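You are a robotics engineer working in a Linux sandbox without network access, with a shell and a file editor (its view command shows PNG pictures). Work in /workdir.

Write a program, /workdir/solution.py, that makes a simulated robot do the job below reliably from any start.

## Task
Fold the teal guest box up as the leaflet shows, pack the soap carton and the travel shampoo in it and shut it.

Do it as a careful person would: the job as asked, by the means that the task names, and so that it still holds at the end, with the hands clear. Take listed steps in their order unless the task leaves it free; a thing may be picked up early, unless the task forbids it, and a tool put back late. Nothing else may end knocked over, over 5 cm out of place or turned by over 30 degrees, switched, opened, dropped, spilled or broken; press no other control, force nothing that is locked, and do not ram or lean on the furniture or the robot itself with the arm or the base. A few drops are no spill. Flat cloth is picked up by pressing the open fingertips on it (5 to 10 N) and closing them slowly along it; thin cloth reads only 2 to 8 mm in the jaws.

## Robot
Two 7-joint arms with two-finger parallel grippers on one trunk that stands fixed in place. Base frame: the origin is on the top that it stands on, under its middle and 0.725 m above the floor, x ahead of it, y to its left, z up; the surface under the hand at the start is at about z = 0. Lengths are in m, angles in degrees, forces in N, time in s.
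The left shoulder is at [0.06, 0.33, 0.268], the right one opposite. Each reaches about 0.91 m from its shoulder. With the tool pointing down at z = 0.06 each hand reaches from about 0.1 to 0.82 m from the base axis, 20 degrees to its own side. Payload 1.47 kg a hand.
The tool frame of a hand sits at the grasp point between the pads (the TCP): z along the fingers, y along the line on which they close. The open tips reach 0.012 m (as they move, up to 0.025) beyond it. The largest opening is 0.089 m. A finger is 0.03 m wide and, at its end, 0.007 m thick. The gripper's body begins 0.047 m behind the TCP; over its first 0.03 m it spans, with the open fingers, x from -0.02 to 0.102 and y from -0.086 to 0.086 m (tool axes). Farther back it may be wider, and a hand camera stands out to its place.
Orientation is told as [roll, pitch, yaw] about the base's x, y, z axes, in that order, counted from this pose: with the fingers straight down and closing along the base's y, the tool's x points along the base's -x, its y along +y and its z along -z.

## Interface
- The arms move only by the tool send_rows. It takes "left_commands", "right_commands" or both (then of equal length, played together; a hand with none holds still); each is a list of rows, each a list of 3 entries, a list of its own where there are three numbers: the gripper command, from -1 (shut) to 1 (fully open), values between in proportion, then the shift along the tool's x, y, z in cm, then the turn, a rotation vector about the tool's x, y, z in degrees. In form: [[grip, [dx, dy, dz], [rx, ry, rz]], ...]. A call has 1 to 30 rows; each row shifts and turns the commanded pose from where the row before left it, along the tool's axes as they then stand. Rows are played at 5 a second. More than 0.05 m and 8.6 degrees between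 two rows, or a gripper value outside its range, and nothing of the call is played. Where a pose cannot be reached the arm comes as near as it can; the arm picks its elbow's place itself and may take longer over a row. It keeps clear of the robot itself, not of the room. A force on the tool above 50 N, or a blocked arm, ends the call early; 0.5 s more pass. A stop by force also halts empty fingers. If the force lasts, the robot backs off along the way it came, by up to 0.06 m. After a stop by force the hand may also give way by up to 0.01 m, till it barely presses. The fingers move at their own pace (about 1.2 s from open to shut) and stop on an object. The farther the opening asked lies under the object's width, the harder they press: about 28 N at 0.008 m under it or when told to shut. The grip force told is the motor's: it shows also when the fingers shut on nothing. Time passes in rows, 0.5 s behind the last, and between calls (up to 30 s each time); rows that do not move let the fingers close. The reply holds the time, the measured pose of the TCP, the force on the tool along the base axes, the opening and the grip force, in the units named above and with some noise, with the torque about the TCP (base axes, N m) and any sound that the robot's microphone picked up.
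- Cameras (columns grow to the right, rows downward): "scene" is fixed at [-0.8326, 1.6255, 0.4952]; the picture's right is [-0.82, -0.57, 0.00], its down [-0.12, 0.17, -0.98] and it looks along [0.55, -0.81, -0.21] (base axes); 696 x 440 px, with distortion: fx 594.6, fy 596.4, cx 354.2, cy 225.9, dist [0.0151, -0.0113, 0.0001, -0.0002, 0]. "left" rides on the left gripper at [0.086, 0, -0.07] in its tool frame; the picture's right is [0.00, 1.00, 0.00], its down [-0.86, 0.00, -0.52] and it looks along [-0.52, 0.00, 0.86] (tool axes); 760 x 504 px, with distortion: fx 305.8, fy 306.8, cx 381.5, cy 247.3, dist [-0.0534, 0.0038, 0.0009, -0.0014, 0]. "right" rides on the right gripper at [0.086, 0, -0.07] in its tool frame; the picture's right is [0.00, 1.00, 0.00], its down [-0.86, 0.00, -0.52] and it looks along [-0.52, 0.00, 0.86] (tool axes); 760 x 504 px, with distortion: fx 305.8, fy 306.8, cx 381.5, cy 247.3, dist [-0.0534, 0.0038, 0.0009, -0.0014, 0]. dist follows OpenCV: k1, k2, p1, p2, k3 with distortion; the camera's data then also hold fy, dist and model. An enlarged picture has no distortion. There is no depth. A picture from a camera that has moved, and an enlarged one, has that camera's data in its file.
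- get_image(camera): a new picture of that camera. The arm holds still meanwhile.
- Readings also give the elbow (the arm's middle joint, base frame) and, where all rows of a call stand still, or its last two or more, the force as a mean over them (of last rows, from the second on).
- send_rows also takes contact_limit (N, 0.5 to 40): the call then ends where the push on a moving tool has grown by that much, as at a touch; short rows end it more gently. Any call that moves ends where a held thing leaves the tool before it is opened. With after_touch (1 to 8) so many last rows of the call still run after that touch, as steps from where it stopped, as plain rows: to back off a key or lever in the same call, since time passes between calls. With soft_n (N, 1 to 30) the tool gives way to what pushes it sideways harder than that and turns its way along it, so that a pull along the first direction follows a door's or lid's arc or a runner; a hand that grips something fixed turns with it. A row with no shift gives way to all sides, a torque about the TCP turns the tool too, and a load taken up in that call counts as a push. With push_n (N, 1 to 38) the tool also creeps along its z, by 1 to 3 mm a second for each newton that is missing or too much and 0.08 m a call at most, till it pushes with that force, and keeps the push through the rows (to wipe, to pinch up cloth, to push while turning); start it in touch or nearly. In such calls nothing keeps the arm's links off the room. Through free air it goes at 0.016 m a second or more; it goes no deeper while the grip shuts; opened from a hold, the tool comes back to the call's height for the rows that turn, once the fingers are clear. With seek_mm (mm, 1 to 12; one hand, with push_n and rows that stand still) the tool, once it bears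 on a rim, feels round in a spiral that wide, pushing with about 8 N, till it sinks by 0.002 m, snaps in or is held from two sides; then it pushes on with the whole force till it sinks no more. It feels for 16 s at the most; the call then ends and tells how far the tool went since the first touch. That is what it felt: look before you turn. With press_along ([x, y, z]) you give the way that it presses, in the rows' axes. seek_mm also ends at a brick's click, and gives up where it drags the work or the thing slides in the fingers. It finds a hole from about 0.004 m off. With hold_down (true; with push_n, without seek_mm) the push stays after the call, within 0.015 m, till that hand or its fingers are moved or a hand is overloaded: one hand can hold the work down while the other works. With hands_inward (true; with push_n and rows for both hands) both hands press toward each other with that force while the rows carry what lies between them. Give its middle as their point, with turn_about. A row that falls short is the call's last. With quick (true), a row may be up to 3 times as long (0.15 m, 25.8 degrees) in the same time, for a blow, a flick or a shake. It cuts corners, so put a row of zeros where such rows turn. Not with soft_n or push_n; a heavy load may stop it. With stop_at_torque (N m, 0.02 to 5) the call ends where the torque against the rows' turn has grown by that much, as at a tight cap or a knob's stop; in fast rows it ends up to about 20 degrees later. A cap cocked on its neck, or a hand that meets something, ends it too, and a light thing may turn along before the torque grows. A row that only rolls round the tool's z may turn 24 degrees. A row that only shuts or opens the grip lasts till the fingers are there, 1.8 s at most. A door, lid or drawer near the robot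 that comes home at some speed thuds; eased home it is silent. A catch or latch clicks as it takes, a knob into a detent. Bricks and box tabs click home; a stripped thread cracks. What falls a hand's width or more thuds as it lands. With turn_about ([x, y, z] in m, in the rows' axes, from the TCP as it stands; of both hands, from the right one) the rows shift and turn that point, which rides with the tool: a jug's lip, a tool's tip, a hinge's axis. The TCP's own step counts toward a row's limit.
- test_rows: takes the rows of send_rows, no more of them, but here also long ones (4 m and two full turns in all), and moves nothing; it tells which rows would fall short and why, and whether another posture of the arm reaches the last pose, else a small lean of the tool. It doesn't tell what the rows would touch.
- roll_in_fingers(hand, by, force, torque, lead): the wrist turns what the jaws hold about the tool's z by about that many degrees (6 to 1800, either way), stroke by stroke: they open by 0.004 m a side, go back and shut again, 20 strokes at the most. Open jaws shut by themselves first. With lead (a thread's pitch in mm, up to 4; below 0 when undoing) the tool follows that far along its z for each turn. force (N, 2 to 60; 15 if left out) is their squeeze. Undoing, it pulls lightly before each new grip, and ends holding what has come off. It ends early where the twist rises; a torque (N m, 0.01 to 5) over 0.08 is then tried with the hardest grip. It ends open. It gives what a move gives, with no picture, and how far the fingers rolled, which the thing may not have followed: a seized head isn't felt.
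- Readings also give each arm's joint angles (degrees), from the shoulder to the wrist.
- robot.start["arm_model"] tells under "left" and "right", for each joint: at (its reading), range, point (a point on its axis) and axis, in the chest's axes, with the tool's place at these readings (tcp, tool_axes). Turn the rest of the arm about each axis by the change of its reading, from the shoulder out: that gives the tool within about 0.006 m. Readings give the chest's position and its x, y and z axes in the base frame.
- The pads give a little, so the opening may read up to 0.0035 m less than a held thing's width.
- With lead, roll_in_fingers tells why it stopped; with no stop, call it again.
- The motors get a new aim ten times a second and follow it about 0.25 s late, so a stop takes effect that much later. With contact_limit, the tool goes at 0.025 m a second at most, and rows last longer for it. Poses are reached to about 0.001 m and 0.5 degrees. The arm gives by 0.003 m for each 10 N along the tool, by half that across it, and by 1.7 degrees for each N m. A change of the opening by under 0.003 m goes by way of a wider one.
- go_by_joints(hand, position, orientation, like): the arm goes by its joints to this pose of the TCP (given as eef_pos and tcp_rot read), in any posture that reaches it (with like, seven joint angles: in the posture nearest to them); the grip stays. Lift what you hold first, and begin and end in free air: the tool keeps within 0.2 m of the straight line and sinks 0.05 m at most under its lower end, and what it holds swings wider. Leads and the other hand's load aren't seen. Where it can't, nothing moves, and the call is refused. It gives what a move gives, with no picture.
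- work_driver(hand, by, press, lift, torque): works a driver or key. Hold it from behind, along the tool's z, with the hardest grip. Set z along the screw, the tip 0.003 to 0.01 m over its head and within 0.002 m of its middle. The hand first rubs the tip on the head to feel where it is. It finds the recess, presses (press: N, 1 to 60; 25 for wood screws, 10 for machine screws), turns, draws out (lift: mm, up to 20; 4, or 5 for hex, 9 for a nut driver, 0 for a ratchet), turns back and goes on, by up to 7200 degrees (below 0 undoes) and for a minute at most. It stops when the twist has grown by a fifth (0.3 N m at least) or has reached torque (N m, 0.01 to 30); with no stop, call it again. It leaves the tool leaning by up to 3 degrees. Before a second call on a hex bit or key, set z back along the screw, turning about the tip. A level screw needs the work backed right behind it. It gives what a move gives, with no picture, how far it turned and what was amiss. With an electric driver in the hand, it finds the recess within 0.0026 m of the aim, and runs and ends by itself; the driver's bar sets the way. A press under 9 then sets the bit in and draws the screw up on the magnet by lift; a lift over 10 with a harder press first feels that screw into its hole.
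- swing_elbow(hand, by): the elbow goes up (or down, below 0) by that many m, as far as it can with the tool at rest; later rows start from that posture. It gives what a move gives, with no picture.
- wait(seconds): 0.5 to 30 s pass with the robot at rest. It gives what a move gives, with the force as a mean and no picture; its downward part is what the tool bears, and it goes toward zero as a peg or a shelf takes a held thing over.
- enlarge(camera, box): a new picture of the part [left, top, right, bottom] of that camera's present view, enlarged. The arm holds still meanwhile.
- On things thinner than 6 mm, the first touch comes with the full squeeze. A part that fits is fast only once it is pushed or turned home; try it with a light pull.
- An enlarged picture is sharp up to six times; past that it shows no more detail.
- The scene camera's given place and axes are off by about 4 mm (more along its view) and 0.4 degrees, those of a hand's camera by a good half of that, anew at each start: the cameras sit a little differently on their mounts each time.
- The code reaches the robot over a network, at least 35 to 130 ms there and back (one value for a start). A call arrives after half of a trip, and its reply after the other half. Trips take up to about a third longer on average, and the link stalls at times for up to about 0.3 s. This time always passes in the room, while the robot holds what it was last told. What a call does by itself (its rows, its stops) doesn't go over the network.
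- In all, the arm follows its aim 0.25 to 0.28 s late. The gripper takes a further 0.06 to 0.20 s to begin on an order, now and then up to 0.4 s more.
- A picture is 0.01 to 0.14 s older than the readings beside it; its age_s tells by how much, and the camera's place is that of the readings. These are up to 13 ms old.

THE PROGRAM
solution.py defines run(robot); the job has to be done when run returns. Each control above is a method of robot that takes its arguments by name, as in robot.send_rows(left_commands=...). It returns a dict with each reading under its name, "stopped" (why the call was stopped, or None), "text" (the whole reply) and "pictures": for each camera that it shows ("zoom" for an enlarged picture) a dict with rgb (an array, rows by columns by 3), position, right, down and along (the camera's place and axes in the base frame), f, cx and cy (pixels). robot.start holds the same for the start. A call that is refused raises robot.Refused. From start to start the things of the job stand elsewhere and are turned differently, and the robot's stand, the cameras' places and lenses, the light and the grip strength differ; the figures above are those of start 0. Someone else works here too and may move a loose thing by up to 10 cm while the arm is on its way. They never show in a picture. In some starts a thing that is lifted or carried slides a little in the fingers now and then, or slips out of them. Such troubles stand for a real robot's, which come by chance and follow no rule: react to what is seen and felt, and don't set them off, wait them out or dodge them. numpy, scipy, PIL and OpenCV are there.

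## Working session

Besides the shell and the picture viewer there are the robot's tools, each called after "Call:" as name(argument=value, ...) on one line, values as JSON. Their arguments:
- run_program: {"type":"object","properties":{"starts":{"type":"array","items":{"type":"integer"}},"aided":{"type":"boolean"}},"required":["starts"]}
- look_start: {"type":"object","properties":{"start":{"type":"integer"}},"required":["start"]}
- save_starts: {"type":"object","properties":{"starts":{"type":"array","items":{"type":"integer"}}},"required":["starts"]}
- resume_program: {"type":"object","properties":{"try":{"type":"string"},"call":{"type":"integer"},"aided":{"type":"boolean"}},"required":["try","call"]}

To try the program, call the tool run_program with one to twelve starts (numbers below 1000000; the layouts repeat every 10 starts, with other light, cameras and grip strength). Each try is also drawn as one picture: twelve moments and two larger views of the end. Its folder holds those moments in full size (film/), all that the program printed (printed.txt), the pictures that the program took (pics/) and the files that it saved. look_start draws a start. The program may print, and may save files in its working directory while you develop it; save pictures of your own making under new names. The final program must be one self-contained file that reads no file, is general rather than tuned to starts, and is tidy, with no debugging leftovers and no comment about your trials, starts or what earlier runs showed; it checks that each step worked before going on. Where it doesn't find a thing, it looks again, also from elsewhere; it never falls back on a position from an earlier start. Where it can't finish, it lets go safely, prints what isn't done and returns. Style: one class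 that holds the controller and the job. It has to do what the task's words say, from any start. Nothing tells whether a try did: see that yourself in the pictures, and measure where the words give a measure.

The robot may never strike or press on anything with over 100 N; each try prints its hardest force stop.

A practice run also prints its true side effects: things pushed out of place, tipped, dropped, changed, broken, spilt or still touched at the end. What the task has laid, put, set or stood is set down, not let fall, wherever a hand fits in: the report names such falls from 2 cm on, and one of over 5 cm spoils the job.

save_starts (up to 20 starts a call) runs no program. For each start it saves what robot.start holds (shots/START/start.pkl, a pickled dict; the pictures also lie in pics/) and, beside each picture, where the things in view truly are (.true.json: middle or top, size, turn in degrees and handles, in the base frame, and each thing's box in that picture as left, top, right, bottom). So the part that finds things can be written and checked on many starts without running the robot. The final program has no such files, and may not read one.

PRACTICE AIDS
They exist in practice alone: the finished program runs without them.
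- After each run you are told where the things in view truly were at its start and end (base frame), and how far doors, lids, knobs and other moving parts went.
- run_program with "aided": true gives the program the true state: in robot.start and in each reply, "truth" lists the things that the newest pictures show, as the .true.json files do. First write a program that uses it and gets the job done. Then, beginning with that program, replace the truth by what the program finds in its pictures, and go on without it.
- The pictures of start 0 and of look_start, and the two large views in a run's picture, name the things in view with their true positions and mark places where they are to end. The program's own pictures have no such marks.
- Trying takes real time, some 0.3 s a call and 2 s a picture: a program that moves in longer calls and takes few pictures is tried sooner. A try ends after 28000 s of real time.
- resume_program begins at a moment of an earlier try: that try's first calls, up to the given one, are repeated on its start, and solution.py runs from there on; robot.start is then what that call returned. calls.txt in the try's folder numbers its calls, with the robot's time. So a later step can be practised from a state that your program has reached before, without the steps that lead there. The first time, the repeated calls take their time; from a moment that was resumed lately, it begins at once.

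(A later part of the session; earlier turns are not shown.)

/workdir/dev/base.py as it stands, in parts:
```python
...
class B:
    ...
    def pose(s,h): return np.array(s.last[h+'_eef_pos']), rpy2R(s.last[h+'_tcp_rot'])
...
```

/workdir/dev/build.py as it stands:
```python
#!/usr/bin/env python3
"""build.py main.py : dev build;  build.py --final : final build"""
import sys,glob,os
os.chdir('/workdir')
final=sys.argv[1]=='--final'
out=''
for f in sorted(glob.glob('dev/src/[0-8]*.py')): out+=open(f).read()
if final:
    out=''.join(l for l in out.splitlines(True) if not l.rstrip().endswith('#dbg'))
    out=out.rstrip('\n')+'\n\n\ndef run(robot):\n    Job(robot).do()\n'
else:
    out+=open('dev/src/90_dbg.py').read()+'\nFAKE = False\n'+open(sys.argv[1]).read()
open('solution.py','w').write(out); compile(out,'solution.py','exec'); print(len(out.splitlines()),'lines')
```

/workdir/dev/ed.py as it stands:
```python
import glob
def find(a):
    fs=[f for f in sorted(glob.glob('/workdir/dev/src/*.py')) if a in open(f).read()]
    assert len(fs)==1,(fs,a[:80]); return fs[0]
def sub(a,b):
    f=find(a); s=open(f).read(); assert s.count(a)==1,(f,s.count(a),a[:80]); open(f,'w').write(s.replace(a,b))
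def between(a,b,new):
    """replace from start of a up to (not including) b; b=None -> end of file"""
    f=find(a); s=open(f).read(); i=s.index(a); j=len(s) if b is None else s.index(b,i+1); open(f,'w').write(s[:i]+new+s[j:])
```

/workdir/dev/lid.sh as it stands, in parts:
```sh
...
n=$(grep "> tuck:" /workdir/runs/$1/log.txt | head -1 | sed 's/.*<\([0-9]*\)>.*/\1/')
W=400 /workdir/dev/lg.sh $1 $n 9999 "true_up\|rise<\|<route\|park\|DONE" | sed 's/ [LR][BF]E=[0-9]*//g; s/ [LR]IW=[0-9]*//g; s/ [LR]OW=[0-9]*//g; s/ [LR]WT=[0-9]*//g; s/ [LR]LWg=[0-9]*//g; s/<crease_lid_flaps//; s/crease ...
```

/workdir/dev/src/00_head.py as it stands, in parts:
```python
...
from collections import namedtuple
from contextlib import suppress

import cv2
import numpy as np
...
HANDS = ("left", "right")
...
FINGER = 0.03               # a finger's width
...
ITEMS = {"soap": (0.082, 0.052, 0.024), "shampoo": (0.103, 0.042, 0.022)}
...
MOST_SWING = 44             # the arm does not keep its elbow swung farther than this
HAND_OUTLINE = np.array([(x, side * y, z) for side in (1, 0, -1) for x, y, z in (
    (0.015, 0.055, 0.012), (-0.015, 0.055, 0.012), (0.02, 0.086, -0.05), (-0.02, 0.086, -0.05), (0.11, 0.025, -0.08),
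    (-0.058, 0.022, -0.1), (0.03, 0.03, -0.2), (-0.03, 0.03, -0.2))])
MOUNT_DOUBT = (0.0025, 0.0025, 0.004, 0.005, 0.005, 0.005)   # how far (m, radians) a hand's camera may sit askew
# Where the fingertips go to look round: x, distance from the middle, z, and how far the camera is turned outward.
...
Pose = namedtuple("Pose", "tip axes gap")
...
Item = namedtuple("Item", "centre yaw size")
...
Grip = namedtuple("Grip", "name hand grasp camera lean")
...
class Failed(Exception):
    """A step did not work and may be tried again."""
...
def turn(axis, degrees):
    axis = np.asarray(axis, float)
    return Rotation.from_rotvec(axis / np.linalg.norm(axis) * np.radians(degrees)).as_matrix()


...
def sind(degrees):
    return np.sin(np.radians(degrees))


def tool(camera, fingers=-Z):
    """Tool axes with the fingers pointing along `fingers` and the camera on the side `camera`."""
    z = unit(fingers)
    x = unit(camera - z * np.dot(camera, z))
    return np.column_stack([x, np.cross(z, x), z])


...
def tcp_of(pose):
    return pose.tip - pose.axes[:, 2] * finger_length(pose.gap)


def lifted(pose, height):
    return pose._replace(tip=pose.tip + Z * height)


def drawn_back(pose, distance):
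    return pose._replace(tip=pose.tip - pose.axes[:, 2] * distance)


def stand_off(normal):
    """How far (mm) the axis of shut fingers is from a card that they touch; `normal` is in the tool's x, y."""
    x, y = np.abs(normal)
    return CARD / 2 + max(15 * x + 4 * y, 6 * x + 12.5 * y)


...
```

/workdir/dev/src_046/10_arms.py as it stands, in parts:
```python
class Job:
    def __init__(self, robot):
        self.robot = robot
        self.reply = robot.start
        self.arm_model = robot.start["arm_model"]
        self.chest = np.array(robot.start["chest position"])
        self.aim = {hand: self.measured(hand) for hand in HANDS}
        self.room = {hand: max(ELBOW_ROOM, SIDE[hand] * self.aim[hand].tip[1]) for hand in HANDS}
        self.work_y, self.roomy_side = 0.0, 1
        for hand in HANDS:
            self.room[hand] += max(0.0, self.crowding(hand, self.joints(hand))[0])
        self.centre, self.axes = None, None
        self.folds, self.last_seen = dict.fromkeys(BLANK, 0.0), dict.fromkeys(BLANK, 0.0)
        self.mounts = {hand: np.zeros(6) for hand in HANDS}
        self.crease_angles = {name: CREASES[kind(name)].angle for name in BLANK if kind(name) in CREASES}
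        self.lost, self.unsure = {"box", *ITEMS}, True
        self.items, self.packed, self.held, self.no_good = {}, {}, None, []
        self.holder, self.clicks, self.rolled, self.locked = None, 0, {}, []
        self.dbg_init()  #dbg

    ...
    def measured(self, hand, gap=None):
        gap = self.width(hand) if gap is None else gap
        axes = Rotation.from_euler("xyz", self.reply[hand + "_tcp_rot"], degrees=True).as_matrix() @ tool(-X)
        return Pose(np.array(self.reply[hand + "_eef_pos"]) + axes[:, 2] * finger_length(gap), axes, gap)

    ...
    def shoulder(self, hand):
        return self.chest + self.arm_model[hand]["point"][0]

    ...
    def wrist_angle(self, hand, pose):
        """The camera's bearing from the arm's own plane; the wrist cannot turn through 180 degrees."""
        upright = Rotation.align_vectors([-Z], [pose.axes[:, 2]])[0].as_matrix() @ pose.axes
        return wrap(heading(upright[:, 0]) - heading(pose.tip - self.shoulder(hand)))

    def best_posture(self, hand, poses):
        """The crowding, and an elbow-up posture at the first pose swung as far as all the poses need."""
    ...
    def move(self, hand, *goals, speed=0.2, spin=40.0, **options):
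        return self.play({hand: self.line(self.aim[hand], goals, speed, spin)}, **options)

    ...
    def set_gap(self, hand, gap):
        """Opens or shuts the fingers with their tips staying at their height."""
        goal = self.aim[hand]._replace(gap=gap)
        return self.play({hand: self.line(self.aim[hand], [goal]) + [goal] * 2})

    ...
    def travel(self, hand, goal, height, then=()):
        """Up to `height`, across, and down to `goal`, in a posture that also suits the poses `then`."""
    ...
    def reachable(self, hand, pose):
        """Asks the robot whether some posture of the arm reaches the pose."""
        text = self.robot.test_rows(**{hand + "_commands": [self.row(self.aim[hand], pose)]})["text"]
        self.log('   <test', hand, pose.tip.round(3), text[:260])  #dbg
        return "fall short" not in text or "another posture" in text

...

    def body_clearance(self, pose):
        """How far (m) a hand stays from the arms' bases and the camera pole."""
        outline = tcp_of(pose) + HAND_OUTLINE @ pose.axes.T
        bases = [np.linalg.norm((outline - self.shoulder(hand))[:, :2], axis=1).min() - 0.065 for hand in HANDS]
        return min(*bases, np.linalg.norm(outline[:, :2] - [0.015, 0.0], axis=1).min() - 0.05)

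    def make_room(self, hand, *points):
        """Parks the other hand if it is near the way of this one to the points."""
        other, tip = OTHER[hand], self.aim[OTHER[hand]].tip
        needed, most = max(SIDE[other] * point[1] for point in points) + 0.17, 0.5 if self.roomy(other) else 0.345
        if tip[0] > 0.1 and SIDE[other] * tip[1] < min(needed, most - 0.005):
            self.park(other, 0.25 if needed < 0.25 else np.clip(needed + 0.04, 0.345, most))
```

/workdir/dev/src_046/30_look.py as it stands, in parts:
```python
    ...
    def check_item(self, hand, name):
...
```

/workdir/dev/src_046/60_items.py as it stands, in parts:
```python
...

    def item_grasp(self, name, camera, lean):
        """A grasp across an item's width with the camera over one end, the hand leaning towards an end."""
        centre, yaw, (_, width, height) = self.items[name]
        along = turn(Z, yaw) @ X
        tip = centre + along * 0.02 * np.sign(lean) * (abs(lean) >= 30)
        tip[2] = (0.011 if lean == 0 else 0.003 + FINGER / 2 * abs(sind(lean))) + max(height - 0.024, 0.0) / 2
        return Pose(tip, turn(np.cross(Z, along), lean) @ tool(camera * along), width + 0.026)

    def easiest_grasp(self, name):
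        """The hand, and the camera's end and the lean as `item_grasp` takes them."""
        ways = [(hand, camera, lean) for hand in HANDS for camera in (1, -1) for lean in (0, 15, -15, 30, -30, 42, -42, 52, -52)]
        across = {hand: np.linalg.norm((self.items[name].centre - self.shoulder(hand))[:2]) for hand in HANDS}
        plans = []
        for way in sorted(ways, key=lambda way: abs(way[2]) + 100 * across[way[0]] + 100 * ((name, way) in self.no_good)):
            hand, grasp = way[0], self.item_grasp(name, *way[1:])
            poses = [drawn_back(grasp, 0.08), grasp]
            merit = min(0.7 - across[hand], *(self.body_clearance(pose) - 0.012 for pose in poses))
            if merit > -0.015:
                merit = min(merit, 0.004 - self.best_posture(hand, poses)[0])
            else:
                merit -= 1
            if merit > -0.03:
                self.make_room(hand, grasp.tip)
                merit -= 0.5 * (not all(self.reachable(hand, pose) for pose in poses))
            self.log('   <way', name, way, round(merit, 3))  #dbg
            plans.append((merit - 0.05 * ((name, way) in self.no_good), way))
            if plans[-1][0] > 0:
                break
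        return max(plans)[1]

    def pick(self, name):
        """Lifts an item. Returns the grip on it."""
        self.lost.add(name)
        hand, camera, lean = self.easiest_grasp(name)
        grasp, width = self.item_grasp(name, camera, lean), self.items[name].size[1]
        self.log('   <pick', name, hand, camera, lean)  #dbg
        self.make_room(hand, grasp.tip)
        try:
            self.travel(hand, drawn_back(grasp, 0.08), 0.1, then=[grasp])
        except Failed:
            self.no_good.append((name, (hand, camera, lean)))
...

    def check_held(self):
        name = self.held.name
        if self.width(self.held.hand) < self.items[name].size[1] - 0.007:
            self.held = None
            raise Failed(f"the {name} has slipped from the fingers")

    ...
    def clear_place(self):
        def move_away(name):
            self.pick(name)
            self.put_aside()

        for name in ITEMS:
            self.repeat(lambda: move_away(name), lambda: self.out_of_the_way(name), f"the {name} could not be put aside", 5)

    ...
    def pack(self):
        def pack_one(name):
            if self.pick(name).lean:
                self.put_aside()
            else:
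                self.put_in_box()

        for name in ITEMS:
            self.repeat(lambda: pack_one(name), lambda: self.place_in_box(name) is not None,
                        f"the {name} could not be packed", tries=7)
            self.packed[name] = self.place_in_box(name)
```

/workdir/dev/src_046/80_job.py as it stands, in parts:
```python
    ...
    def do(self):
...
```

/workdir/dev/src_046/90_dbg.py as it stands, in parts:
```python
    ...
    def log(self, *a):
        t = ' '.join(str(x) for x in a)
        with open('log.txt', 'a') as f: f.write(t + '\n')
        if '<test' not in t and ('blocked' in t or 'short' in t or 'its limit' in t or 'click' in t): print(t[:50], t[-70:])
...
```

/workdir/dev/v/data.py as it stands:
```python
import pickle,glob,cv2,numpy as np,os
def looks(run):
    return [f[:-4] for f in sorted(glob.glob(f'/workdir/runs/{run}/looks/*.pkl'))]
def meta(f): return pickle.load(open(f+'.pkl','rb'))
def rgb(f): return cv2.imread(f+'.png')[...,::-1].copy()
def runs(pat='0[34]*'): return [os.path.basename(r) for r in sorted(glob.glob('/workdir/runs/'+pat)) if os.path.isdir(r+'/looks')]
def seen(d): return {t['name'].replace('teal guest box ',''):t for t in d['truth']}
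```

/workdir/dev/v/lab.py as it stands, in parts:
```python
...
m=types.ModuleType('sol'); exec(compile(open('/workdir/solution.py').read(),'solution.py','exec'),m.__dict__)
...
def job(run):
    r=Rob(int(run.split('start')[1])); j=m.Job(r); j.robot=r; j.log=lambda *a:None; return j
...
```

```bash
cd /workdir/dev; python3 - <<'EOF'
from ed import *
between('HAND_OUTLINE = np.array(','MOUNT_DOUBT','''# Grasps by how far the hand leans: how far from an item's middle it takes hold, and by how much it opens wider.
LEANS = {0: (0.0, 0.026), 15: (0.0, 0.026), 30: (0.02, 0.026), 42: (0.02, 0.022), 52: (0.026, 0.016), 62: (0.028, 0.016)}
''')
sub('''def stand_off(normal):''','''def hand_outline(pose):
    """The points of a hand that stand out farthest: fingertips, knuckles, camera, plug and wrist."""
    tips, knuckles = pose.gap / 2 + 0.01, 0.052 + 0.38 * pose.gap
    points = [(0.015, tips, 0.012), (-0.015, tips, 0.012), (0.02, knuckles, -0.05), (-0.02, knuckles, -0.05),
              (0.11, 0.025, -0.08), (-0.058, 0.022, -0.1), (0.04, 0.04, -0.2), (-0.04, 0.04, -0.2)]
    return tcp_of(pose) + np.array([(x, side * y, z) for side in (1, 0, -1) for x, y, z in points]) @ pose.axes.T


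def stand_off(normal):''')
between('    def body_clearance(self, pose):','    def make_room','''    def body_clearance(self, pose):
        """How far (m) a hand stays from the arms' bases and the camera pole, and before the gap between them."""
        outline, wrist = hand_outline(pose), drawn_back(pose, 0.25).tip
        bases = [np.linalg.norm((outline - self.shoulder(hand))[:, :2], axis=1).min() - 0.08 for hand in HANDS]
        pole = np.linalg.norm(outline[:, :2] - [0.005, 0.0], axis=1).min() - 0.058
        return min(*bases, pole, max(wrist[0] + 0.02, abs(wrist[1]) - 0.45))

''')
between('    def item_grasp(self, name, camera, lean):','    def check_held','''    def item_grasp(self, name, camera, lean):
        """A grasp across an item's width with the camera over one end, the hand leaning towards an end."""
        centre, yaw, (_, width, height) = self.items[name]
        along, (offset, slack) = turn(Z, yaw) @ X, LEANS[abs(lean)]
        tip = centre + along * offset * np.sign(lean)
        tip[2] = (0.011 if lean == 0 else 0.003 + FINGER / 2 * abs(sind(lean))) + max(height - 0.024, 0.0) / 2
        return Pose(tip, turn(np.cross(Z, along), lean) @ tool(camera * along), width + slack)

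    def easiest_grasp(self, name):
        """The hand, and the camera's end and the lean as `item_grasp` takes them."""
        across = {hand: np.linalg.norm((self.items[name].centre - self.shoulder(hand))[:2]) for hand in HANDS}
        ways, plans = [], []
        for hand, camera, lean in product(HANDS, (1, -1), {side * lean for lean in LEANS for side in (1, -1)}):
            grasp = self.item_grasp(name, camera, lean)
            failures = sum(hand == tried.hand and np.allclose(grasp.tip, tried.grasp.tip, atol=0.01)
                           and np.allclose(grasp.axes, tried.grasp.axes, atol=0.12) for tried in self.grips_tried)
            effort = abs(lean) + 100 * across[hand] + max(abs(self.wrist_angle(hand, grasp)) - 120, 0) / 10 - 0.1 * camera
            ways.append((failures, effort, hand, camera, lean))
        for failures, _, hand, camera, lean in sorted(ways):
            grasp = self.item_grasp(name, camera, lean)
            poses = [drawn_back(grasp, 0.08), grasp]
            merit = min(0.7 - across[hand], *map(self.body_clearance, poses))
            if merit > -0.015:
                merit = min(merit, 0.004 - self.best_posture(hand, poses)[0])
            else:
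                merit -= 1
            if merit > -0.03:
                self.make_room(hand, grasp.tip)
                merit -= 0.5 * (not all(self.reachable(hand, pose) for pose in poses))
            self.log('   <way', name, hand, camera, lean, failures, round(merit, 3))  #dbg
            plans.append((merit - 0.02 * failures, hand, camera, lean))
            if plans[-1][0] > 0:
                break
        return max(plans)[1:]

    def pick(self, name):
        """Lifts an item. Returns the grip on it."""
        self.lost.add(name)
        hand, camera, lean = self.easiest_grasp(name)
        grasp, width = self.item_grasp(name, camera, lean), self.items[name].size[1]
        self.log('   <pick', name, hand, camera, lean)  #dbg
        self.grips_tried.append(Grip(name, hand, grasp, camera, lean))
        self.make_room(hand, grasp.tip)
        self.travel(hand, drawn_back(grasp, 0.08), 0.1, then=[grasp])
        self.check_item(hand, name)
        grasp = self.item_grasp(name, camera, lean)
        self.move(hand, drawn_back(grasp, 0.045), speed=0.08)
        touched = self.move(hand, grasp, speed=0.025, contact_limit=10)
        if np.linalg.norm(self.measured(hand, grasp.gap).tip - grasp.tip) > 0.006:
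            raise Failed(f"a finger came down on the {name}" if touched else f"the {hand} hand does not reach the {name}")
        self.set_gap(hand, width - 0.01)
        if not width - 0.005 < self.width(hand) < width + 0.005:
            self.set_gap(hand, grasp.gap)
            raise Failed(f"the fingers did not take the {name} squarely")
        self.held, self.grips_tried = Grip(name, hand, grasp, camera, lean), []
        self.move(hand, lifted(drawn_back(self.aim[hand], 0.04), 0.01), speed=0.1)
        self.check_held()
        return self.held

''')
sub('self.items, self.packed, self.held, self.no_good = {}, {}, None, []','self.items, self.packed, self.held, self.grips_tried = {}, {}, None, []')
sub('from contextlib import suppress\n','from contextlib import suppress\nfrom itertools import product\n')
sub('could not be put aside", 5)','could not be put aside", 7)')
sub('could not be packed", tries=7)','could not be packed", tries=9)')
EOF
cd ..; cat > dev/e.py <<'EOF'
import os, re, sys, traceback
PEEK = set()
def run(robot):
    j = Job(robot)
    try: j.do()
    except Exception as e:
        j.log(traceback.format_exc()); print('CRASH', j.robot.n, repr(e))
EOF
python3 dev/build.py dev/e.py
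cat > dev/v/grid.py <<'EOF'
import sys; sys.path[:0]=['/workdir/dev/v']
from lab import *
j=job('x_start0'); j.room={'left':0.76,'right':0.44}; j.make_room=lambda *a:None; j.reachable=lambda *a:True
name=sys.argv[1]; L=[]; j.log=lambda *a:L.append(a)
for x in (0.0,0.05,0.1,0.15,0.2):
    for y in (0.52,0.46,0.4,0.33,0.26,0.2,0.14,0.08,0,-0.1,-0.2,-0.26,-0.33,-0.39):
        c=np.array([x,y,0.011])
        if min(np.linalg.norm(c[:2]-[0.06,s*0.33]) for s in (1,-1))<0.12 or np.hypot(x,y)<0.11: continue
        o=[]
        for yaw in (0,45,90,135):
            j.items[name]=m.Item(c,yaw,m.ITEMS[name]); L.clear(); w=j.easiest_grasp(name)
            merit=[a[-1] for a in L if a[2:5]==w][0]; o.append(f"{w[0][0]}{'+-'[w[1]<0]}{w[2]:3d}"+(f'{1000*merit:5.0f}' if merit<0 else '     '))
        print(f'{x:.2f} {y:5.2f}',' | '.join(o),flush=True)
EOF
(python3 dev/v/grid.py soap > /tmp/g1 & python3 dev/v/grid.py shampoo > /tmp/g2; wait); paste /tmp/g1 <(cut -c11- /tmp/g2)
```

```text
2014 lines
0.00  0.52 l+-15      | l+ 15      | l+ 15      | l+ 15     	 l+-15      | l+ 15      | l+ 15      | l+ 15     
0.00  0.46 l+-30      | l+ 30      | l+ 30      | l+ 30     	 l+-30      | l+ 30      | l+ 30      | l+ 30     
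0.00  0.20 r+  0-1017 | r-  0      | r-  0      | l+-30     	 r+  0  -14 | r-  0      | r-  0      | l+-30     
0.00  0.14 r+  0      | r+  0      | r+  0      | r+  0     	 r+  0      | r+  0      | r+  0      | r+  0     
0.00 -0.20 r+  0-1017 | r+ 30      | l+  0      | l+  0     	 l+  0  -14 | r+ 30      | l+  0      | l+  0     
0.05  0.52 l+-30      | l+ 15      | l+ 15      | l+ 15     	 l+-30      | l+ 15      | l+ 15      | l+ 15     
0.05  0.46 l+-52      | l+ 30      | l+ 30      | l+ 30     	 l+-52      | l+ 30      | l+ 30      | l+ 30     
0.05  0.20 l+ 62      | r--15      | r--15   -6 | l--30     	 l+ 62      | r--15      | r--15   -7 | l--30     
0.05  0.14 r+  0      | r+  0      | r+  0      | r+  0     	 r+  0      | r+  0      | r+  0      | r+  0     
0.05 -0.10 r+ 30      | r+ 62  -10 | l--15   -1 | l--15     	 r+ 30      | r+ 62   -7 | l--15   -2 | l--15     
0.05 -0.20 r+ 62      | r+ 30      | l+ 15   -6 | l+ 15     	 r+ 62      | r+ 30      | l+ 15   -7 | l+ 15     
0.10  0.52 l+ 15      | l+ 15      | l+ 15      | l+ 15     	 l+ 15      | l+ 15      | l+ 15      | l+ 15     
0.10  0.46 l+ 42      | l+ 30      | l+ 30      | l+ 30     	 l+ 42      | l+ 30      | l+ 30      | l+ 30     
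0.10  0.20 l+ 42      | r+-15   -8 | r--15      | l--30     	 l+ 42      | r+-15   -5 | r--15      | l--30     
0.10  0.14 l+ 15      | r+  0      | l--15      | l--15     	 l+ 15      | r+  0      | l--15      | l--15     
0.10  0.08 l+  0      | l+  0      | l-  0      | l--30     	 l+  0      | l+  0      | l-  0      | l--30     
0.10 -0.10 r+ 15      | l-  0      | l-  0      | l-  0     	 r+ 15      | r+ 15      | l-  0      | l-  0     
0.10 -0.20 r+ 42      | r+ 30      | l+ 15      | l+ 15   -7	 r+ 42      | r+ 30      | l+ 15      | l+ 15   -5
0.15  0.52 l+  0      | l+  0      | l+  0      | l+  0     	 l+  0      | l+  0      | l+  0      | l+  0     
0.15  0.46 l+ 30      | l+ 30      | l+ 30      | l+ 30     	 l+ 30      | l+ 15      | l+ 30      | l+ 30     
0.15  0.20 l+ 30      | l+ 52      | l--30      | l--30     	 l+ 30      | l+ 52      | l--30      | l--15     
0.15  0.14 l+  0      | l+  0      | l-  0      | l-  0     	 l+  0      | l+  0      | l-  0      | l-  0     
0.15  0.08 l+  0      | l+  0      | l-  0      | l-  0     	 l+  0      | l+  0      | l-  0      | l-  0     
0.15  0.00 l+  0      | l+  0      | r+  0      | r+  0     	 l+  0      | l+  0      | r+  0      | r+  0     
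0.15 -0.10 r+ 15      | r+ 15      | r+ 15      | r+-15     	 r+ 15      | r+ 15      | r+ 15      | r+-15     
0.15 -0.20 r+ 30      | r+ 30      | r+ 30      | r+-52     	 r+ 30      | r+ 15      | r+ 30      | r+-52     
0.20  0.52 l+  0      | l+  0      | l+  0      | l+  0     	 l+  0      | l+  0      | l+  0      | l+  0     
0.20  0.46 l+ 15      | l+ 15      | l+ 15      | l+-30     	 l+ 15      | l+ 15      | l+ 15      | l+-30     
0.20  0.40 l+ 30      | l+ 30      | l+ 30      | l+-30     	 l+ 30      | l+ 30      | l+ 30      | l+-30     
0.20  0.33 l+ 30      | l+ 30      | l+-52      | l--30     	 l+ 30      | l+ 30      | l+-52      | l--30     
0.20  0.26 l+ 30      | l+ 30      | l--30      | l--30     	 l+ 30      | l+ 30      | l--30      | l--30     
0.20  0.20 l+ 15      | l+-30      | l--15      | l--15     	 l+ 15      | l+-30      | l--15      | l--15     
0.20  0.14 l+  0      | l+  0      | l-  0      | l-  0     	 l+  0      | l+  0      | l-  0      | l-  0     
0.20  0.08 l+  0      | l+  0      | l-  0      | l-  0     	 l+  0      | l+  0      | l-  0      | l-  0     
0.20  0.00 l+  0      | l+  0      | r+  0      | r+  0     	 l+  0      | l+  0      | r+  0      | r+  0     
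0.20 -0.10 r+ 15      | r+ 15      | r+ 15      | r+-15     	 r+  0      | r+  0      | r+  0      | r+  0     
0.20 -0.20 r+ 15      | r+ 15      | r+ 15      | r+-30     	 r+ 15      | r+ 15      | r+ 15      | r+-30     
0.20 -0.26 r+ 30      | r+ 30      | r+ 30      | r+-30     	 r+ 30      | r+ 30      | r+ 30      | r+-30     
0.20 -0.33 r+ 30      | r+ 30      | r+-52      | r--30     	 r+ 30      | r+ 30      | r+-52      | r--30     
0.20 -0.39 r+ 30      | r+ 30      | r+-30      | r--30     	 r+ 30      | r+ 30      | r+-30      | r--30     
```

```bash
cd /workdir; (TH=0.012 python3 dev/fake.py 0 1 2 3 4 > /tmp/f1 2>&1 & TH=0.012 python3 dev/fake.py 5 6 7 8 9 > /tmp/f2 2>&1; wait); cat /tmp/f1 /tmp/f2 | cut -c1-220
```

```text
[246 493s] press_rim<press_home<lock_side l p=[0.2 [0. 0. 0.] w=60.0 j=[ 18 -14  28 159  12  34 125]  heard: click, click
[268 540s] press_rim<press_home<lock_side r p=[ 0. [0. 0. 0.] w=60.0 j=[-31 -34  83 149  49  48 103]  heard: click, click
The box is folded, packed and shut.
== 0 t= 20 44 171 244 417 541 598 686 714 calls 351 looks 43 cpu 12
   <pick shampoo right 1 0 <carry left -0.011599999999999989 22 <carry left 0.0088 4 <pick soap left -1 0 <pick shampoo right 1 0 drags 1
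     travel<fold_flap<raise_a_handle r crowd0 0.023
     travel<fold_flap<raise_a_handle r crowd1 0.017
     lever<fold_flap<raise_a_handle hands -dist -0.012
     fold_flap<raise_a_handle<crease_front_wall hands -dist -0.010
     fold_flap<raise_a_handle<crease_front_wall r crowd1 0.015
     rise<carry<raise_a_handle r crowd1 0.017
     rise<travel<park r crowd0 0.031
     travel<park<make_room r crowd0 0.033
     sweep_front_ear<crease_front_ears<do hands -dist -0.013
     travel<fold_flap<crease_side_flaps l dip 0.016
     let_go<stroke_down<roll_side r miss 0.012
[215 423s] press_rim<press_home<lock_side l p=[0.2 [0. 0. 0.] w=60.0 j=[ 18 -14  28 159  12  34 125]  heard: click, click
[238 471s] press_rim<press_home<lock_side r p=[ 0. [0. 0. 0.] w=60.0 j=[ 18  -7  32 152   6  33 135]  heard: click, click
The box is folded, packed and shut.
== 1 t= 16 40 93 164 348 472 523 605 633 calls 314 looks 39 cpu 11
   <pick soap left -1 0 <carry left 0.0085 5 <pick soap left -1 0 <pick shampoo left 1 0 drags 1
     travel<hold_down<pin_for hands -dist -0.015
     fold_flap<raise_a_handle<crease_front_wall hands -dist -0.009
     sweep_front_ear<crease_front_ears<do hands -dist -0.013
[207 415s] press_rim<press_home<lock_side l p=[0.2 [0. 0. 0.] w=60.0 j=[ -2 -18  49 158  23  36 116]  heard: click, click
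[230 464s] press_rim<press_home<lock_side r p=[ 0. [0. 0. 0.] w=60.0 j=[ 18  -7  32 152   6  33 135]  heard: click, click
The box is folded, packed and shut.
== 2 t= 16 40 83 157 340 465 540 622 649 calls 329 looks 38 cpu 11
   <pick soap right -1 -15 <carry left 0.0085 5 <pick soap right 1 0 <pick shampoo left 1 30 <pick shampoo left 1 0 drags 0
     travel<pick<move_away r crowd0 0.013
     travel<hold_down<pin_for r crowd0 0.022
     travel<hold_down<pin_for hands -dist -0.006
     fold_flap<raise_a_handle<crease_front_wall l crowd8 0.016
     fold_flap<raise_a_handle<crease_front_wall hands -dist -0.008
     sweep_front_ear<crease_front_ears<do hands -dist -0.013
[244 481s] press_rim<press_home<lock_side r p=[ 0. [0. 0. 0.] w=60.0 j=[  4 -16  43 159  19  35 119]  heard: click, click
[267 530s] press_rim<press_home<lock_side l p=[0.2 [0. 0. 0.] w=60.0 j=[ 18  -6  32 152   6  33 135]  heard: click, click
The box is folded, packed and shut.
== 3 t= 21 44 162 234 406 531 580 662 690 calls 345 looks 41 cpu 12
   <pick soap right -1 0 <carry left -0.011300000000000004 21 <carry left 0.0088 4 <pick soap right 1 0 <pick shampoo right 1 0 drags 0
     lever<fold_flap<raise_a_handle hands -dist -0.013
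     fold_flap<raise_a_handle<crease_front_wall hands -dist -0.011
     sweep_front_ear<crease_front_ears<do hands -dist -0.013
[215 413s] press_rim<press_home<lock_side l p=[0.2 [0. 0. 0.] w=60.0 j=[ 18 -14  28 159  12  34 125]  heard: click, click
[237 461s] press_rim<press_home<lock_side r p=[ 0. [0. 0. 0.] w=60.0 j=[-28 -27  81 150  41  43 109]  heard: click, click
The box is folded, packed and shut.
== 4 t= 20 41 80 155 338 462 529 618 646 calls 329 looks 38 cpu 12
   <pick shampoo right 1 -52 <carry left 0.007000000000000001 10 <pick soap left -1 -15 <pick soap left 1 0 <pick shampoo right 1 0 drags 0
     sweep_front_ear<crease_front_ears<do hands -dist -0.013
[240 470s] press_rim<press_home<lock_side r p=[ 0. [0. 0. 0.] w=60.0 j=[ 18 -14  28 159  12  34 125]  heard: click, click
[262 517s] press_rim<press_home<lock_side l p=[0.2 [0. 0. 0.] w=60.0 j=[-31 -34  83 149  49  47 104]  heard: click, click
The box is folded, packed and shut.
== 5 t= 18 39 151 223 395 518 573 662 689 calls 345 looks 41 cpu 12
   <pick shampoo left -1 -30 <carry left -0.011300000000000004 21 <carry left 0.0088 4 <pick soap right 1 0 <pick shampoo left 1 0 drags 0
     sweep_front_ear<crease_front_ears<do hands -dist -0.013
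[218 425s] press_rim<press_home<lock_side r p=[ 0. [0. 0. 0.] w=60.0 j=[ 18 -14  28 159  12  34 125]  heard: click, click
[241 473s] press_rim<press_home<lock_side l p=[0.2 [0. 0. 0.] w=60.0 j=[ 18  -6  32 152   6  33 135]  heard: click, click
The box is folded, packed and shut.
== 6 t= 22 42 83 163 350 474 550 632 660 calls 342 looks 38 cpu 11
   <pick soap left 1 30 <carry left 0.007600000000000001 8 <pick soap left 1 0 <pick shampoo right -1 -15 <pick shampoo right 1 0 drags 0
     fold_flap<raise_a_handle<crease_front_wall hands -dist -0.015
     sweep_front_ear<crease_front_ears<do hands -dist -0.013
[199 410s] press_rim<press_home<lock_side l p=[0.2 [0. 0. 0.] w=60.0 j=[-12 -17  62 155  26  36 117]  heard: click, click
[218 454s] press_rim<press_home<lock_side r p=[ 0. [0. 0. 0.] w=60.0 j=[-26 -31  77 153  46  45 103]  heard: click, click
The box is folded, packed and shut.
== 7 t= 19 40 83 152 335 455 525 609 637 calls 315 looks 38 cpu 10
   <pick soap right 1 30 <carry left 0.0088 4 <pick soap right 1 0 <pick shampoo left -1 -15 <pick shampoo left -1 0 drags 0
     sweep_front_ear<crease_front_ears<do hands -dist -0.013
     pinch<crease_lid_flaps<prepare_lid hands -dist -0.016
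     set_gap<grip_card<pinch hands -dist -0.016
     set_gap<let_go<crease_lid_flaps hands -dist -0.016
[247 475s] press_rim<press_home<lock_side r p=[ 0. [0. 0. 0.] w=60.0 j=[ 18 -14  28 159  12  34 125]  heard: click, click
[269 522s] press_rim<press_home<lock_side l p=[0.2 [0. 0. 0.] w=60.0 j=[-31 -36  84 149  51  49 102]  heard: click, click
The box is folded, packed and shut.
== 8 t= 17 39 156 229 400 524 591 673 701 calls 362 looks 42 cpu 13
   <pick soap left 1 15 <carry left -0.011300000000000046 21 <carry left 0.0088 4 <pick soap left 1 0 <pick shampoo right 1 30 <pick shampoo right 1 0 drags 0
     lever<fold_flap<raise_a_handle hands -dist -0.012
     fold_flap<raise_a_handle<crease_front_wall hands -dist -0.010
     sweep_front_ear<crease_front_ears<do hands -dist -0.013
     let_go<stroke_down<roll_side l miss 0.018
[228 455s] press_rim<press_home<lock_side l p=[0.2 [0. 0. 0.] w=60.0 j=[ 17 -14  28 159  12  34 125]  heard: click, click
[251 504s] press_rim<press_home<lock_side r p=[ 0. [0. 0. 0.] w=60.0 j=[ 18  -6  32 152   6  33 135]  heard: click, click
The box is folded, packed and shut.
== 9 t= 18 42 127 197 380 505 559 641 668 calls 328 looks 43 cpu 12
   <pick soap left 1 0 <carry left 0.0082 6 <pick soap left 1 0 <pick shampoo left 1 0 drags 3
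     fold_flap<raise_a_handle<crease_front_wall hands -dist -0.009
     sweep_front_ear<crease_front_ears<do hands -dist -0.013
```

```bash
cd /workdir; cat dev/fw.py; python3 dev/fw.py 046; for s in 400 401 403 405 407 408 415 417 425 427 437; do echo "== $s $(grep -h '<variant' runs/046_start$s/log.txt)"; grep -h "<grip\|<sprung\|click\|> pulled\|> shut" runs/046_start$s/log.txt | sed 's/box=.*tilt=[0-9]*//; s/p=.*j=\[[^]]*\]//; s/BW=[0-9]* //; s/ [LR][BF]E=[0-9]*//g; s/ L=-*[0-9]*//; s/<roll_side<lock_side//; s/  */ /g; s/left\|right//; s/heard: //' | cut -c1-70 | tr '\n' '|' | cut -c1-900; echo; done
```

```text
import re,sys,glob
for d in sorted(sum([glob.glob(f'runs/{r}_start*') for r in sys.argv[1:]],[])):
    try: L=open(d+'/log.txt').read().split('\n')
    except: continue
    fw=[];out=[];side=None;n=0
    for l in L:
        m=re.match(r'\s*<(\d+)> ([^:]*): box',l)
        if 'roll_side' in l and side is None: side='R' if re.search(r' l p=',l) else 'L'; pre=dict(last)
        if not m: continue
        v={k:int(x) for k,x in re.findall(r'(\w+)=(-?\d+)(?= |$)',l)}
        last=dict(globals().get('last',{}),**v)
        if side is None:
            if 'FW' in v: fw.append(v['FW'])
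        else:
            if m[2] in('shut','pulled','lock_side'): out.append(f"{m[2]}={v.get(side+'WT')}" + (f"(FW{v['FW']})" if 'FW' in v else '') + (f"(BW{v['BW']})" if 'BW' in v and m[2]=='shut' else ''))
            if m[2]=='lock_side': break
    if side: print(d[5:],side,'FW',fw[-3:],'rim0',pre.get(side+'WT'),'in0',pre.get(side+'IW'),*out)
046_start400 R FW [82, 82, 82] rim0 48 in0 15 shut=75(FW84)(BW88) pulled=85(FW84) pulled=86(FW84) pulled=88(FW84) shut=88(BW88) pulled=88
046_start401 R FW [85, 84, 84] rim0 48 in0 14 shut=76(BW89) pulled=88 shut=88(BW88) pulled=89(FW86)
046_start403 L FW [85, 85, 85] rim0 50 in0 12 shut=77(FW86)(BW88) pulled=89(FW86) shut=90(FW86)(BW88) pulled=90(FW86)
046_start405 L FW [82, 82, 82] rim0 47 in0 15 shut=74(BW89) pulled=84 pulled=84 pulled=86 shut=88(BW88) pulled=88
046_start407 R FW [80, 80, 80] rim0 48 in0 15 shut=64(BW89) pulled=77 pulled=80 pulled=80 shut=88(BW89) pulled=88 pulled=88
046_start408 L FW [86, 86, 86] rim0 50 in0 13 shut=77(BW89) pulled=88 shut=89(FW86)(BW88) pulled=90(FW86)
046_start415 L FW [80, 80, 80] rim0 48 in0 14 shut=63(BW88) pulled=79 pulled=82 pulled=88 shut=88(BW88) pulled=88(FW84)
046_start417 R FW [80, 80, 80] rim0 48 in0 15 shut=63(BW88) pulled=81 pulled=86 pulled=86 shut=88(BW88) pulled=88
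046_start425 L FW [80, 80, 80] rim0 49 in0 14 shut=63(BW88) pulled=80 pulled=82 pulled=87 shut=86(BW88) pulled=86
046_start427 R FW [81, 81, 81] rim0 49 in0 15 shut=75(BW89) pulled=88 shut=88(BW88) pulled=88
046_start437 R FW [80, 79, 79] rim0 46 in0 16 shut=61(BW88) shut=64(BW88) pulled=74 pulled=76 pulled=77 shut=88(BW88) pulled=88 pulled=88
== 400    <variant 172 A
[101 157s] set_gap<grip_card<pinch l |[169 272s] set_gap<grip_card<pinch l |[181 290s] set_gap<grip_card<pinch r |[197 315s] set_gap<grip_card<pinch l |[259 402s] set_gap<grip_card<pinch l |[287 449s] set_gap<grip_card<crease_rim l |[346 553s] set_gap<grip_card<crease_rim r |[358 585s] set_gap<grip_card<pinch l |[364 596s] set_gap<grip_card<pinch r | <376> shut: FW=84 LIW=14 LOW=24 LWT=49 RIW=105 ROW=90 RWT=75| <grip 5.2| <380> pulled: FW=84 LIW=14 LOW=24 LWT=49 RIW=96 ROW=90 RWT=85| <grip 4.7| <383> pulled: FW=84 LIW=14 LOW=24 LWT=49 RIW=94 ROW=90 RWT=86|[385 644s] stroke_down l click, click| <grip 22.7| <386> pulled: FW=84 LIW=14 LOW=24 LWT=49 RIW=92 ROW=90 RWT=88| <sprung [7358, 6410]| <404> shut: LIW=101 LOW=90 LWT=79 RIW=91 ROW=90 RWT=88|[406 686s] stroke_down r click, click| <grip 4.4| <407> pulled: LIW=93 LOW=90 LWT=88 RIW=91 ROW=90 RWT=88| <sprung [7766, 6776]|[464 778s] set_gap<

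== 401    <variant 172 B
[95 152s] set_gap<grip_card<pinch l |[107 171s] set_gap<grip_card<pinch r |[126 199s] set_gap<grip_card<pinch l |[195 308s] set_gap<grip_card<crease_rim l |[253 414s] set_gap<grip_card<crease_rim r |[266 447s] set_gap<grip_card<pinch l |[272 459s] set_gap<grip_card<pinch r | <285> shut: LIW=15 LOW=25 LWT=46 RIW=105 ROW=90 RWT=76|[287 499s] stroke_down l click, click| <grip 12.6| <288> pulled: LIW=15 LOW=25 LWT=46 RIW=92 ROW=90 RWT=88| <sprung [7031, 6037]| <309> shut: LIW=106 LOW=90 LWT=74 RIW=91 ROW=90 RWT=88|[311 546s] stroke_down r click, click| <grip 13.0| <312> pulled: FW=86 LIW=91 LOW=90 LWT=89 RIW=91 ROW=90 RWT=89| <sprung [7355, 6385]|

== 403    <variant 172 A
[88 128s] set_gap<grip_card<pinch l |[139 217s] set_gap<grip_card<pinch l |[151 235s] set_gap<grip_card<pinch r |[171 269s] set_gap<grip_card<pinch l |[237 373s] set_gap<grip_card<crease_rim l |[284 457s] set_gap<grip_card<crease_rim r |[296 489s] set_gap<grip_card<pinch r |[303 502s] set_gap<grip_card<pinch l | <315> shut: FW=86 LIW=103 LOW=90 LWT=77 RIW=13 ROW=25 RWT=50|[317 540s] stroke_down r click, click| <grip 2.8| <318> pulled: FW=86 LIW=92 LOW=90 LWT=89 RIW=13 ROW=25 RWT=50| <sprung [6189, 5542]| <336> shut: FW=86 LIW=90 LOW=90 LWT=90 RIW=98 ROW=90 RWT=82|[338 582s] stroke_down l row 5 ( hand): the held thing left the tool c| <grip 3.6| <341> pulled: FW=86 LIW=90 LOW=90 LWT=90 RIW=92 ROW=90 RWT=89| <sprung [7389, 6447]|[412 690s] set_gap<grip_card<take_lid r |[425 714s] set_gap<grip_card<pinch l |[440 744s] set_gap<grip_card<pinch r | <460> shut_lid: LIW=90 LLWg=90 LWT=90 RIW=91 

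== 405    <variant 166 A
[89 133s] set_gap<grip_card<pinch l |[134 217s] set_gap<grip_card<pinch l |[146 236s] set_gap<grip_card<pinch r |[162 262s] set_gap<grip_card<pinch l |[223 363s] set_gap<grip_card<crease_rim l |[269 447s] set_gap<grip_card<crease_rim r |[281 480s] set_gap<grip_card<pinch r |[287 492s] set_gap<grip_card<pinch l | <301> shut: LIW=106 LOW=90 LWT=74 RIW=13 ROW=25 RWT=50| <grip 4.1| <304> pulled: LIW=96 LOW=90 LWT=84 RIW=13 ROW=25 RWT=50| <grip 22.1| <307> pulled: LIW=96 LOW=90 LWT=84 RIW=13 ROW=25 RWT=50| <grip 4.0| <310> pulled: LIW=94 LOW=90 LWT=86 RIW=13 ROW=25 RWT=50| <sprung [6734, 5836]|[316 553s] press_rim<press_home<lock_side r click, click| <327> shut: LIW=92 LOW=90 LWT=88 RIW=101 ROW=90 RWT=80|[329 585s] stroke_down l click, click| <grip 22.5| <330> pulled: LIW=92 LOW=90 LWT=88 RIW=91 ROW=90 RWT=90| <sprung [7933, 6956]|[381 665s] set_gap<grip_card<take_lid r |[395 692s] set_gap<gr

== 407    <variant 166 A
[83 125s] set_gap<grip_card<pinch l |[95 144s] set_gap<grip_card<pinch r |[111 170s] set_gap<grip_card<pinch l |[171 264s] set_gap<grip_card<crease_rim l |[226 363s] set_gap<grip_card<crease_rim r |[239 396s] set_gap<grip_card<pinch l |[246 408s] set_gap<grip_card<pinch r | <259> shut: LIW=15 LOW=25 LWT=48 RIW=108 ROW=90 RWT=64| <grip 2.2| <262> pulled: LIW=15 LOW=25 LWT=48 RIW=103 ROW=90 RWT=77| <grip 4.4| <266> pulled: LIW=15 LOW=25 LWT=48 RIW=100 ROW=90 RWT=80| <grip 1.7| <269> pulled: LIW=15 LOW=25 LWT=48 RIW=100 ROW=90 RWT=80| <sprung [6899, 5942]|[276 468s] press_rim<press_home<lock_side l click, click| <289> shut: LIW=101 LOW=90 LWT=79 RIW=92 ROW=90 RWT=88| <grip 4.9| <292> pulled: LIW=94 LOW=90 LWT=86 RIW=92 ROW=90 RWT=88|[294 504s] stroke_down r click, click| <grip 19.9| <295> pulled: LIW=93 LOW=90 LWT=87 RIW=92 ROW=90 RWT=88| <sprung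 [7581, 6737]|[376 611s] set_gap<grip_card<ta

== 408    <variant 172 A
[70 108s] set_gap<grip_card<pinch l |[114 189s] set_gap<grip_card<pinch l |[126 208s] set_gap<grip_card<pinch r |[146 242s] set_gap<grip_card<pinch l |[210 347s] set_gap<grip_card<crease_rim l |[266 436s] set_gap<grip_card<pinch l |[299 487s] set_gap<grip_card<crease_rim r |[312 519s] set_gap<grip_card<pinch r |[318 532s] set_gap<grip_card<pinch l | <332> shut: LIW=104 LOW=90 LWT=77 RIW=14 ROW=24 RWT=48|[334 572s] stroke_down r click, click| <grip 23.8| <335> pulled: LIW=92 LOW=90 LWT=88 RIW=14 ROW=24 RWT=48| <sprung [6803, 5886]| <352> shut: FW=86 LIW=91 LOW=90 LWT=89 RIW=102 ROW=90 RWT=78|[354 614s] stroke_down l click, click| <grip 4.0| <355> pulled: FW=86 LIW=91 LOW=90 LWT=90 RIW=92 ROW=90 RWT=89| <sprung [7173, 6185]|[423 715s] set_gap<grip_card<take_lid r |[439 744s] set_gap<grip_card<pinch l |[451 773s] set_gap<grip_card<pinch r | <470> shut_lid: LIW=90 LLWg=90 LOW=90 LWT=89 RIW=9

== 415    <variant 166 B
[94 133s] set_gap<grip_card<pinch l |[138 214s] set_gap<grip_card<pinch l |[150 234s] set_gap<grip_card<pinch r |[169 267s] set_gap<grip_card<pinch l |[232 370s] set_gap<grip_card<crease_rim l |[282 457s] set_gap<grip_card<crease_rim r |[294 489s] set_gap<grip_card<pinch r |[300 501s] set_gap<grip_card<pinch l | <313> shut: LIW=117 LOW=90 LWT=63 RIW=14 ROW=25 RWT=48| <grip 13.7| <316> pulled: LIW=101 LOW=90 LWT=79 RIW=14 ROW=25 RWT=48| <grip 14.3| <319> pulled: LIW=98 LOW=90 LWT=82 RIW=14 ROW=25 RWT=48|[321 552s] stroke_down r click, click| <grip 13.0| <322> pulled: LIW=93 LOW=90 LWT=88 RIW=14 ROW=25 RWT=48| <sprung [5958, 5584]| <339> shut: LIW=92 LOW=90 LWT=88 RIW=107 ROW=90 RWT=73|[341 596s] stroke_down l click, click| <grip 14.1| <342> pulled: FW=84 LIW=92 LOW=90 LWT=88 RIW=92 ROW=90 RWT=88|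 <sprung [7666, 6561]|[419 712s] set_gap<grip_card<take_lid r |[434 737s] set_gap<grip_card<pi

== 417    <variant 166 B
[86 144s] set_gap<grip_card<pinch l |[97 162s] set_gap<grip_card<pinch r |[114 188s] set_gap<grip_card<pinch l |[172 281s] set_gap<grip_card<crease_rim l |[227 379s] set_gap<grip_card<crease_rim r |[239 411s] set_gap<grip_card<pinch l |[244 422s] set_gap<grip_card<pinch r | <257> shut: LIW=15 LOW=25 LWT=48 RIW=117 ROW=90 RWT=63| <grip 12.7| <260> pulled: LIW=15 LOW=25 LWT=48 RIW=100 ROW=90 RWT=81| <grip 15.0| <263> pulled: LIW=15 LOW=25 LWT=48 RIW=94 ROW=90 RWT=86| <grip 13.3| <266> pulled: LIW=15 LOW=25 LWT=48 RIW=94 ROW=90 RWT=86| <sprung [6971, 6039]|[272 482s] press_rim<press_home<lock_side l click, click| <282> shut: LIW=106 LOW=90 LWT=74 RIW=92 ROW=90 RWT=88|[284 513s] stroke_down r click, click| <grip 13.0| <285> pulled: LIW=93 LOW=90 LWT=88 RIW=92 ROW=90 RWT=88| <sprung [7287, 6374]|[357 614s] set_gap<grip_card<take_lid l |[369 636s] set_gap<grip_card<pinch r |[382 664s] set_gap<

== 425    <variant 166 C
[98 133s] set_gap<grip_card<pinch l |[141 210s] set_gap<grip_card<pinch l |[153 228s] set_gap<grip_card<pinch r |[172 257s] set_gap<grip_card<pinch l |[237 357s] set_gap<grip_card<crease_rim l |[284 438s] set_gap<grip_card<crease_rim r |[296 470s] set_gap<grip_card<pinch r |[302 482s] set_gap<grip_card<pinch l | <315> shut: LIW=116 LOW=90 LWT=63 RIW=16 ROW=25 RWT=48| <grip 1.5| <319> pulled: LIW=100 LOW=90 LWT=80 RIW=16 ROW=25 RWT=48| <grip 4.6| <322> pulled: LIW=98 LOW=90 LWT=82 RIW=16 ROW=25 RWT=48|[324 534s] stroke_down r click, click| <grip 21.7| <325> pulled: LIW=93 LOW=90 LWT=87 RIW=16 ROW=25 RWT=48| <sprung [7006, 6050]| <342> shut: LIW=93 LOW=90 LWT=86 RIW=104 ROW=90 RWT=76|[344 575s] stroke_down l click, click| <grip 4.1| <345> pulled: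 LIW=93 LOW=90 LWT=86 RIW=92 ROW=90 RWT=88| <sprung [8075, 7060]|[401 658s] set_gap<grip_card<take_lid r |[418 686s] set_gap<grip_card<pinch l |[4

== 427    <variant 166 C
[82 125s] set_gap<grip_card<pinch l |[93 144s] set_gap<grip_card<pinch r |[109 168s] set_gap<grip_card<pinch l |[169 265s] set_gap<grip_card<crease_rim l |[224 365s] set_gap<grip_card<crease_rim r |[236 398s] set_gap<grip_card<pinch l |[242 409s] set_gap<grip_card<pinch r | <255> shut: LIW=14 LOW=25 LWT=49 RIW=105 ROW=90 RWT=75|[257 449s] stroke_down l click, click| <grip 4.0| <258> pulled: LIW=14 LOW=25 LWT=49 RIW=93 ROW=90 RWT=88| <sprung [6833, 5912]| <276> shut: LIW=98 LOW=90 LWT=82 RIW=92 ROW=90 RWT=88|[278 493s] stroke_down r click, click| <grip 20.3| <279> pulled: LIW=90 LOW=90 LWT=90 RIW=92 ROW=90 RWT=88| <sprung [7487, 6646]|[354 595s] set_gap<grip_card<take_lid l |[365 616s] set_gap<grip_card<pinch r |[377 643s] set_gap<grip_card<pinch l | <396> shut_lid: FW=87 LIW=91 LLWg=91 LOW=90 LWT=89 RIW=92 RLWg=90 ROW| <403> shut_lid: FW=87 LIW=91 LLWg=91 LWT=89 RIW=92 ROW=90 RWT=88 TF=8

== 437    <variant 166 N
[68 105s] set_gap<grip_card<pinch l |[79 123s] set_gap<grip_card<pinch r |[97 152s] set_gap<grip_card<pinch l |[163 257s] set_gap<grip_card<crease_rim l |[218 355s] set_gap<grip_card<crease_rim r |[231 388s] set_gap<grip_card<pinch l |[237 400s] set_gap<grip_card<pinch r | <251> shut: LIW=16 LOW=25 LWT=48 RIW=118 ROW=90 RWT=61| <sprung [6786, 7660]| <263> shut: LIW=16 LOW=25 LWT=48 RIW=116 ROW=90 RWT=64| <grip 2.6| <266> pulled: LIW=16 LOW=25 LWT=48 RIW=106 ROW=90 RWT=74| <grip 4.0| <270> pulled: LIW=16 LOW=25 LWT=48 RIW=104 ROW=90 RWT=76| <grip 4.2| <273> pulled: LIW=16 LOW=25 LWT=48 RIW=104 ROW=90 RWT=77| <sprung [7097, 6124]|[280 484s] press_home<lock_side<lock_walls l click, click| <294>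 shut: LIW=101 LOW=90 LWT=79 RIW=92 ROW=90 RWT=88| <grip 2.4| <297> pulled: LIW=94 LOW=90 LWT=86 RIW=92 ROW=90 RWT=88|[299 522s] stroke_down r click, click| <grip 3.7| <300> pulled: LIW=93 LOW=90 LWT=
```

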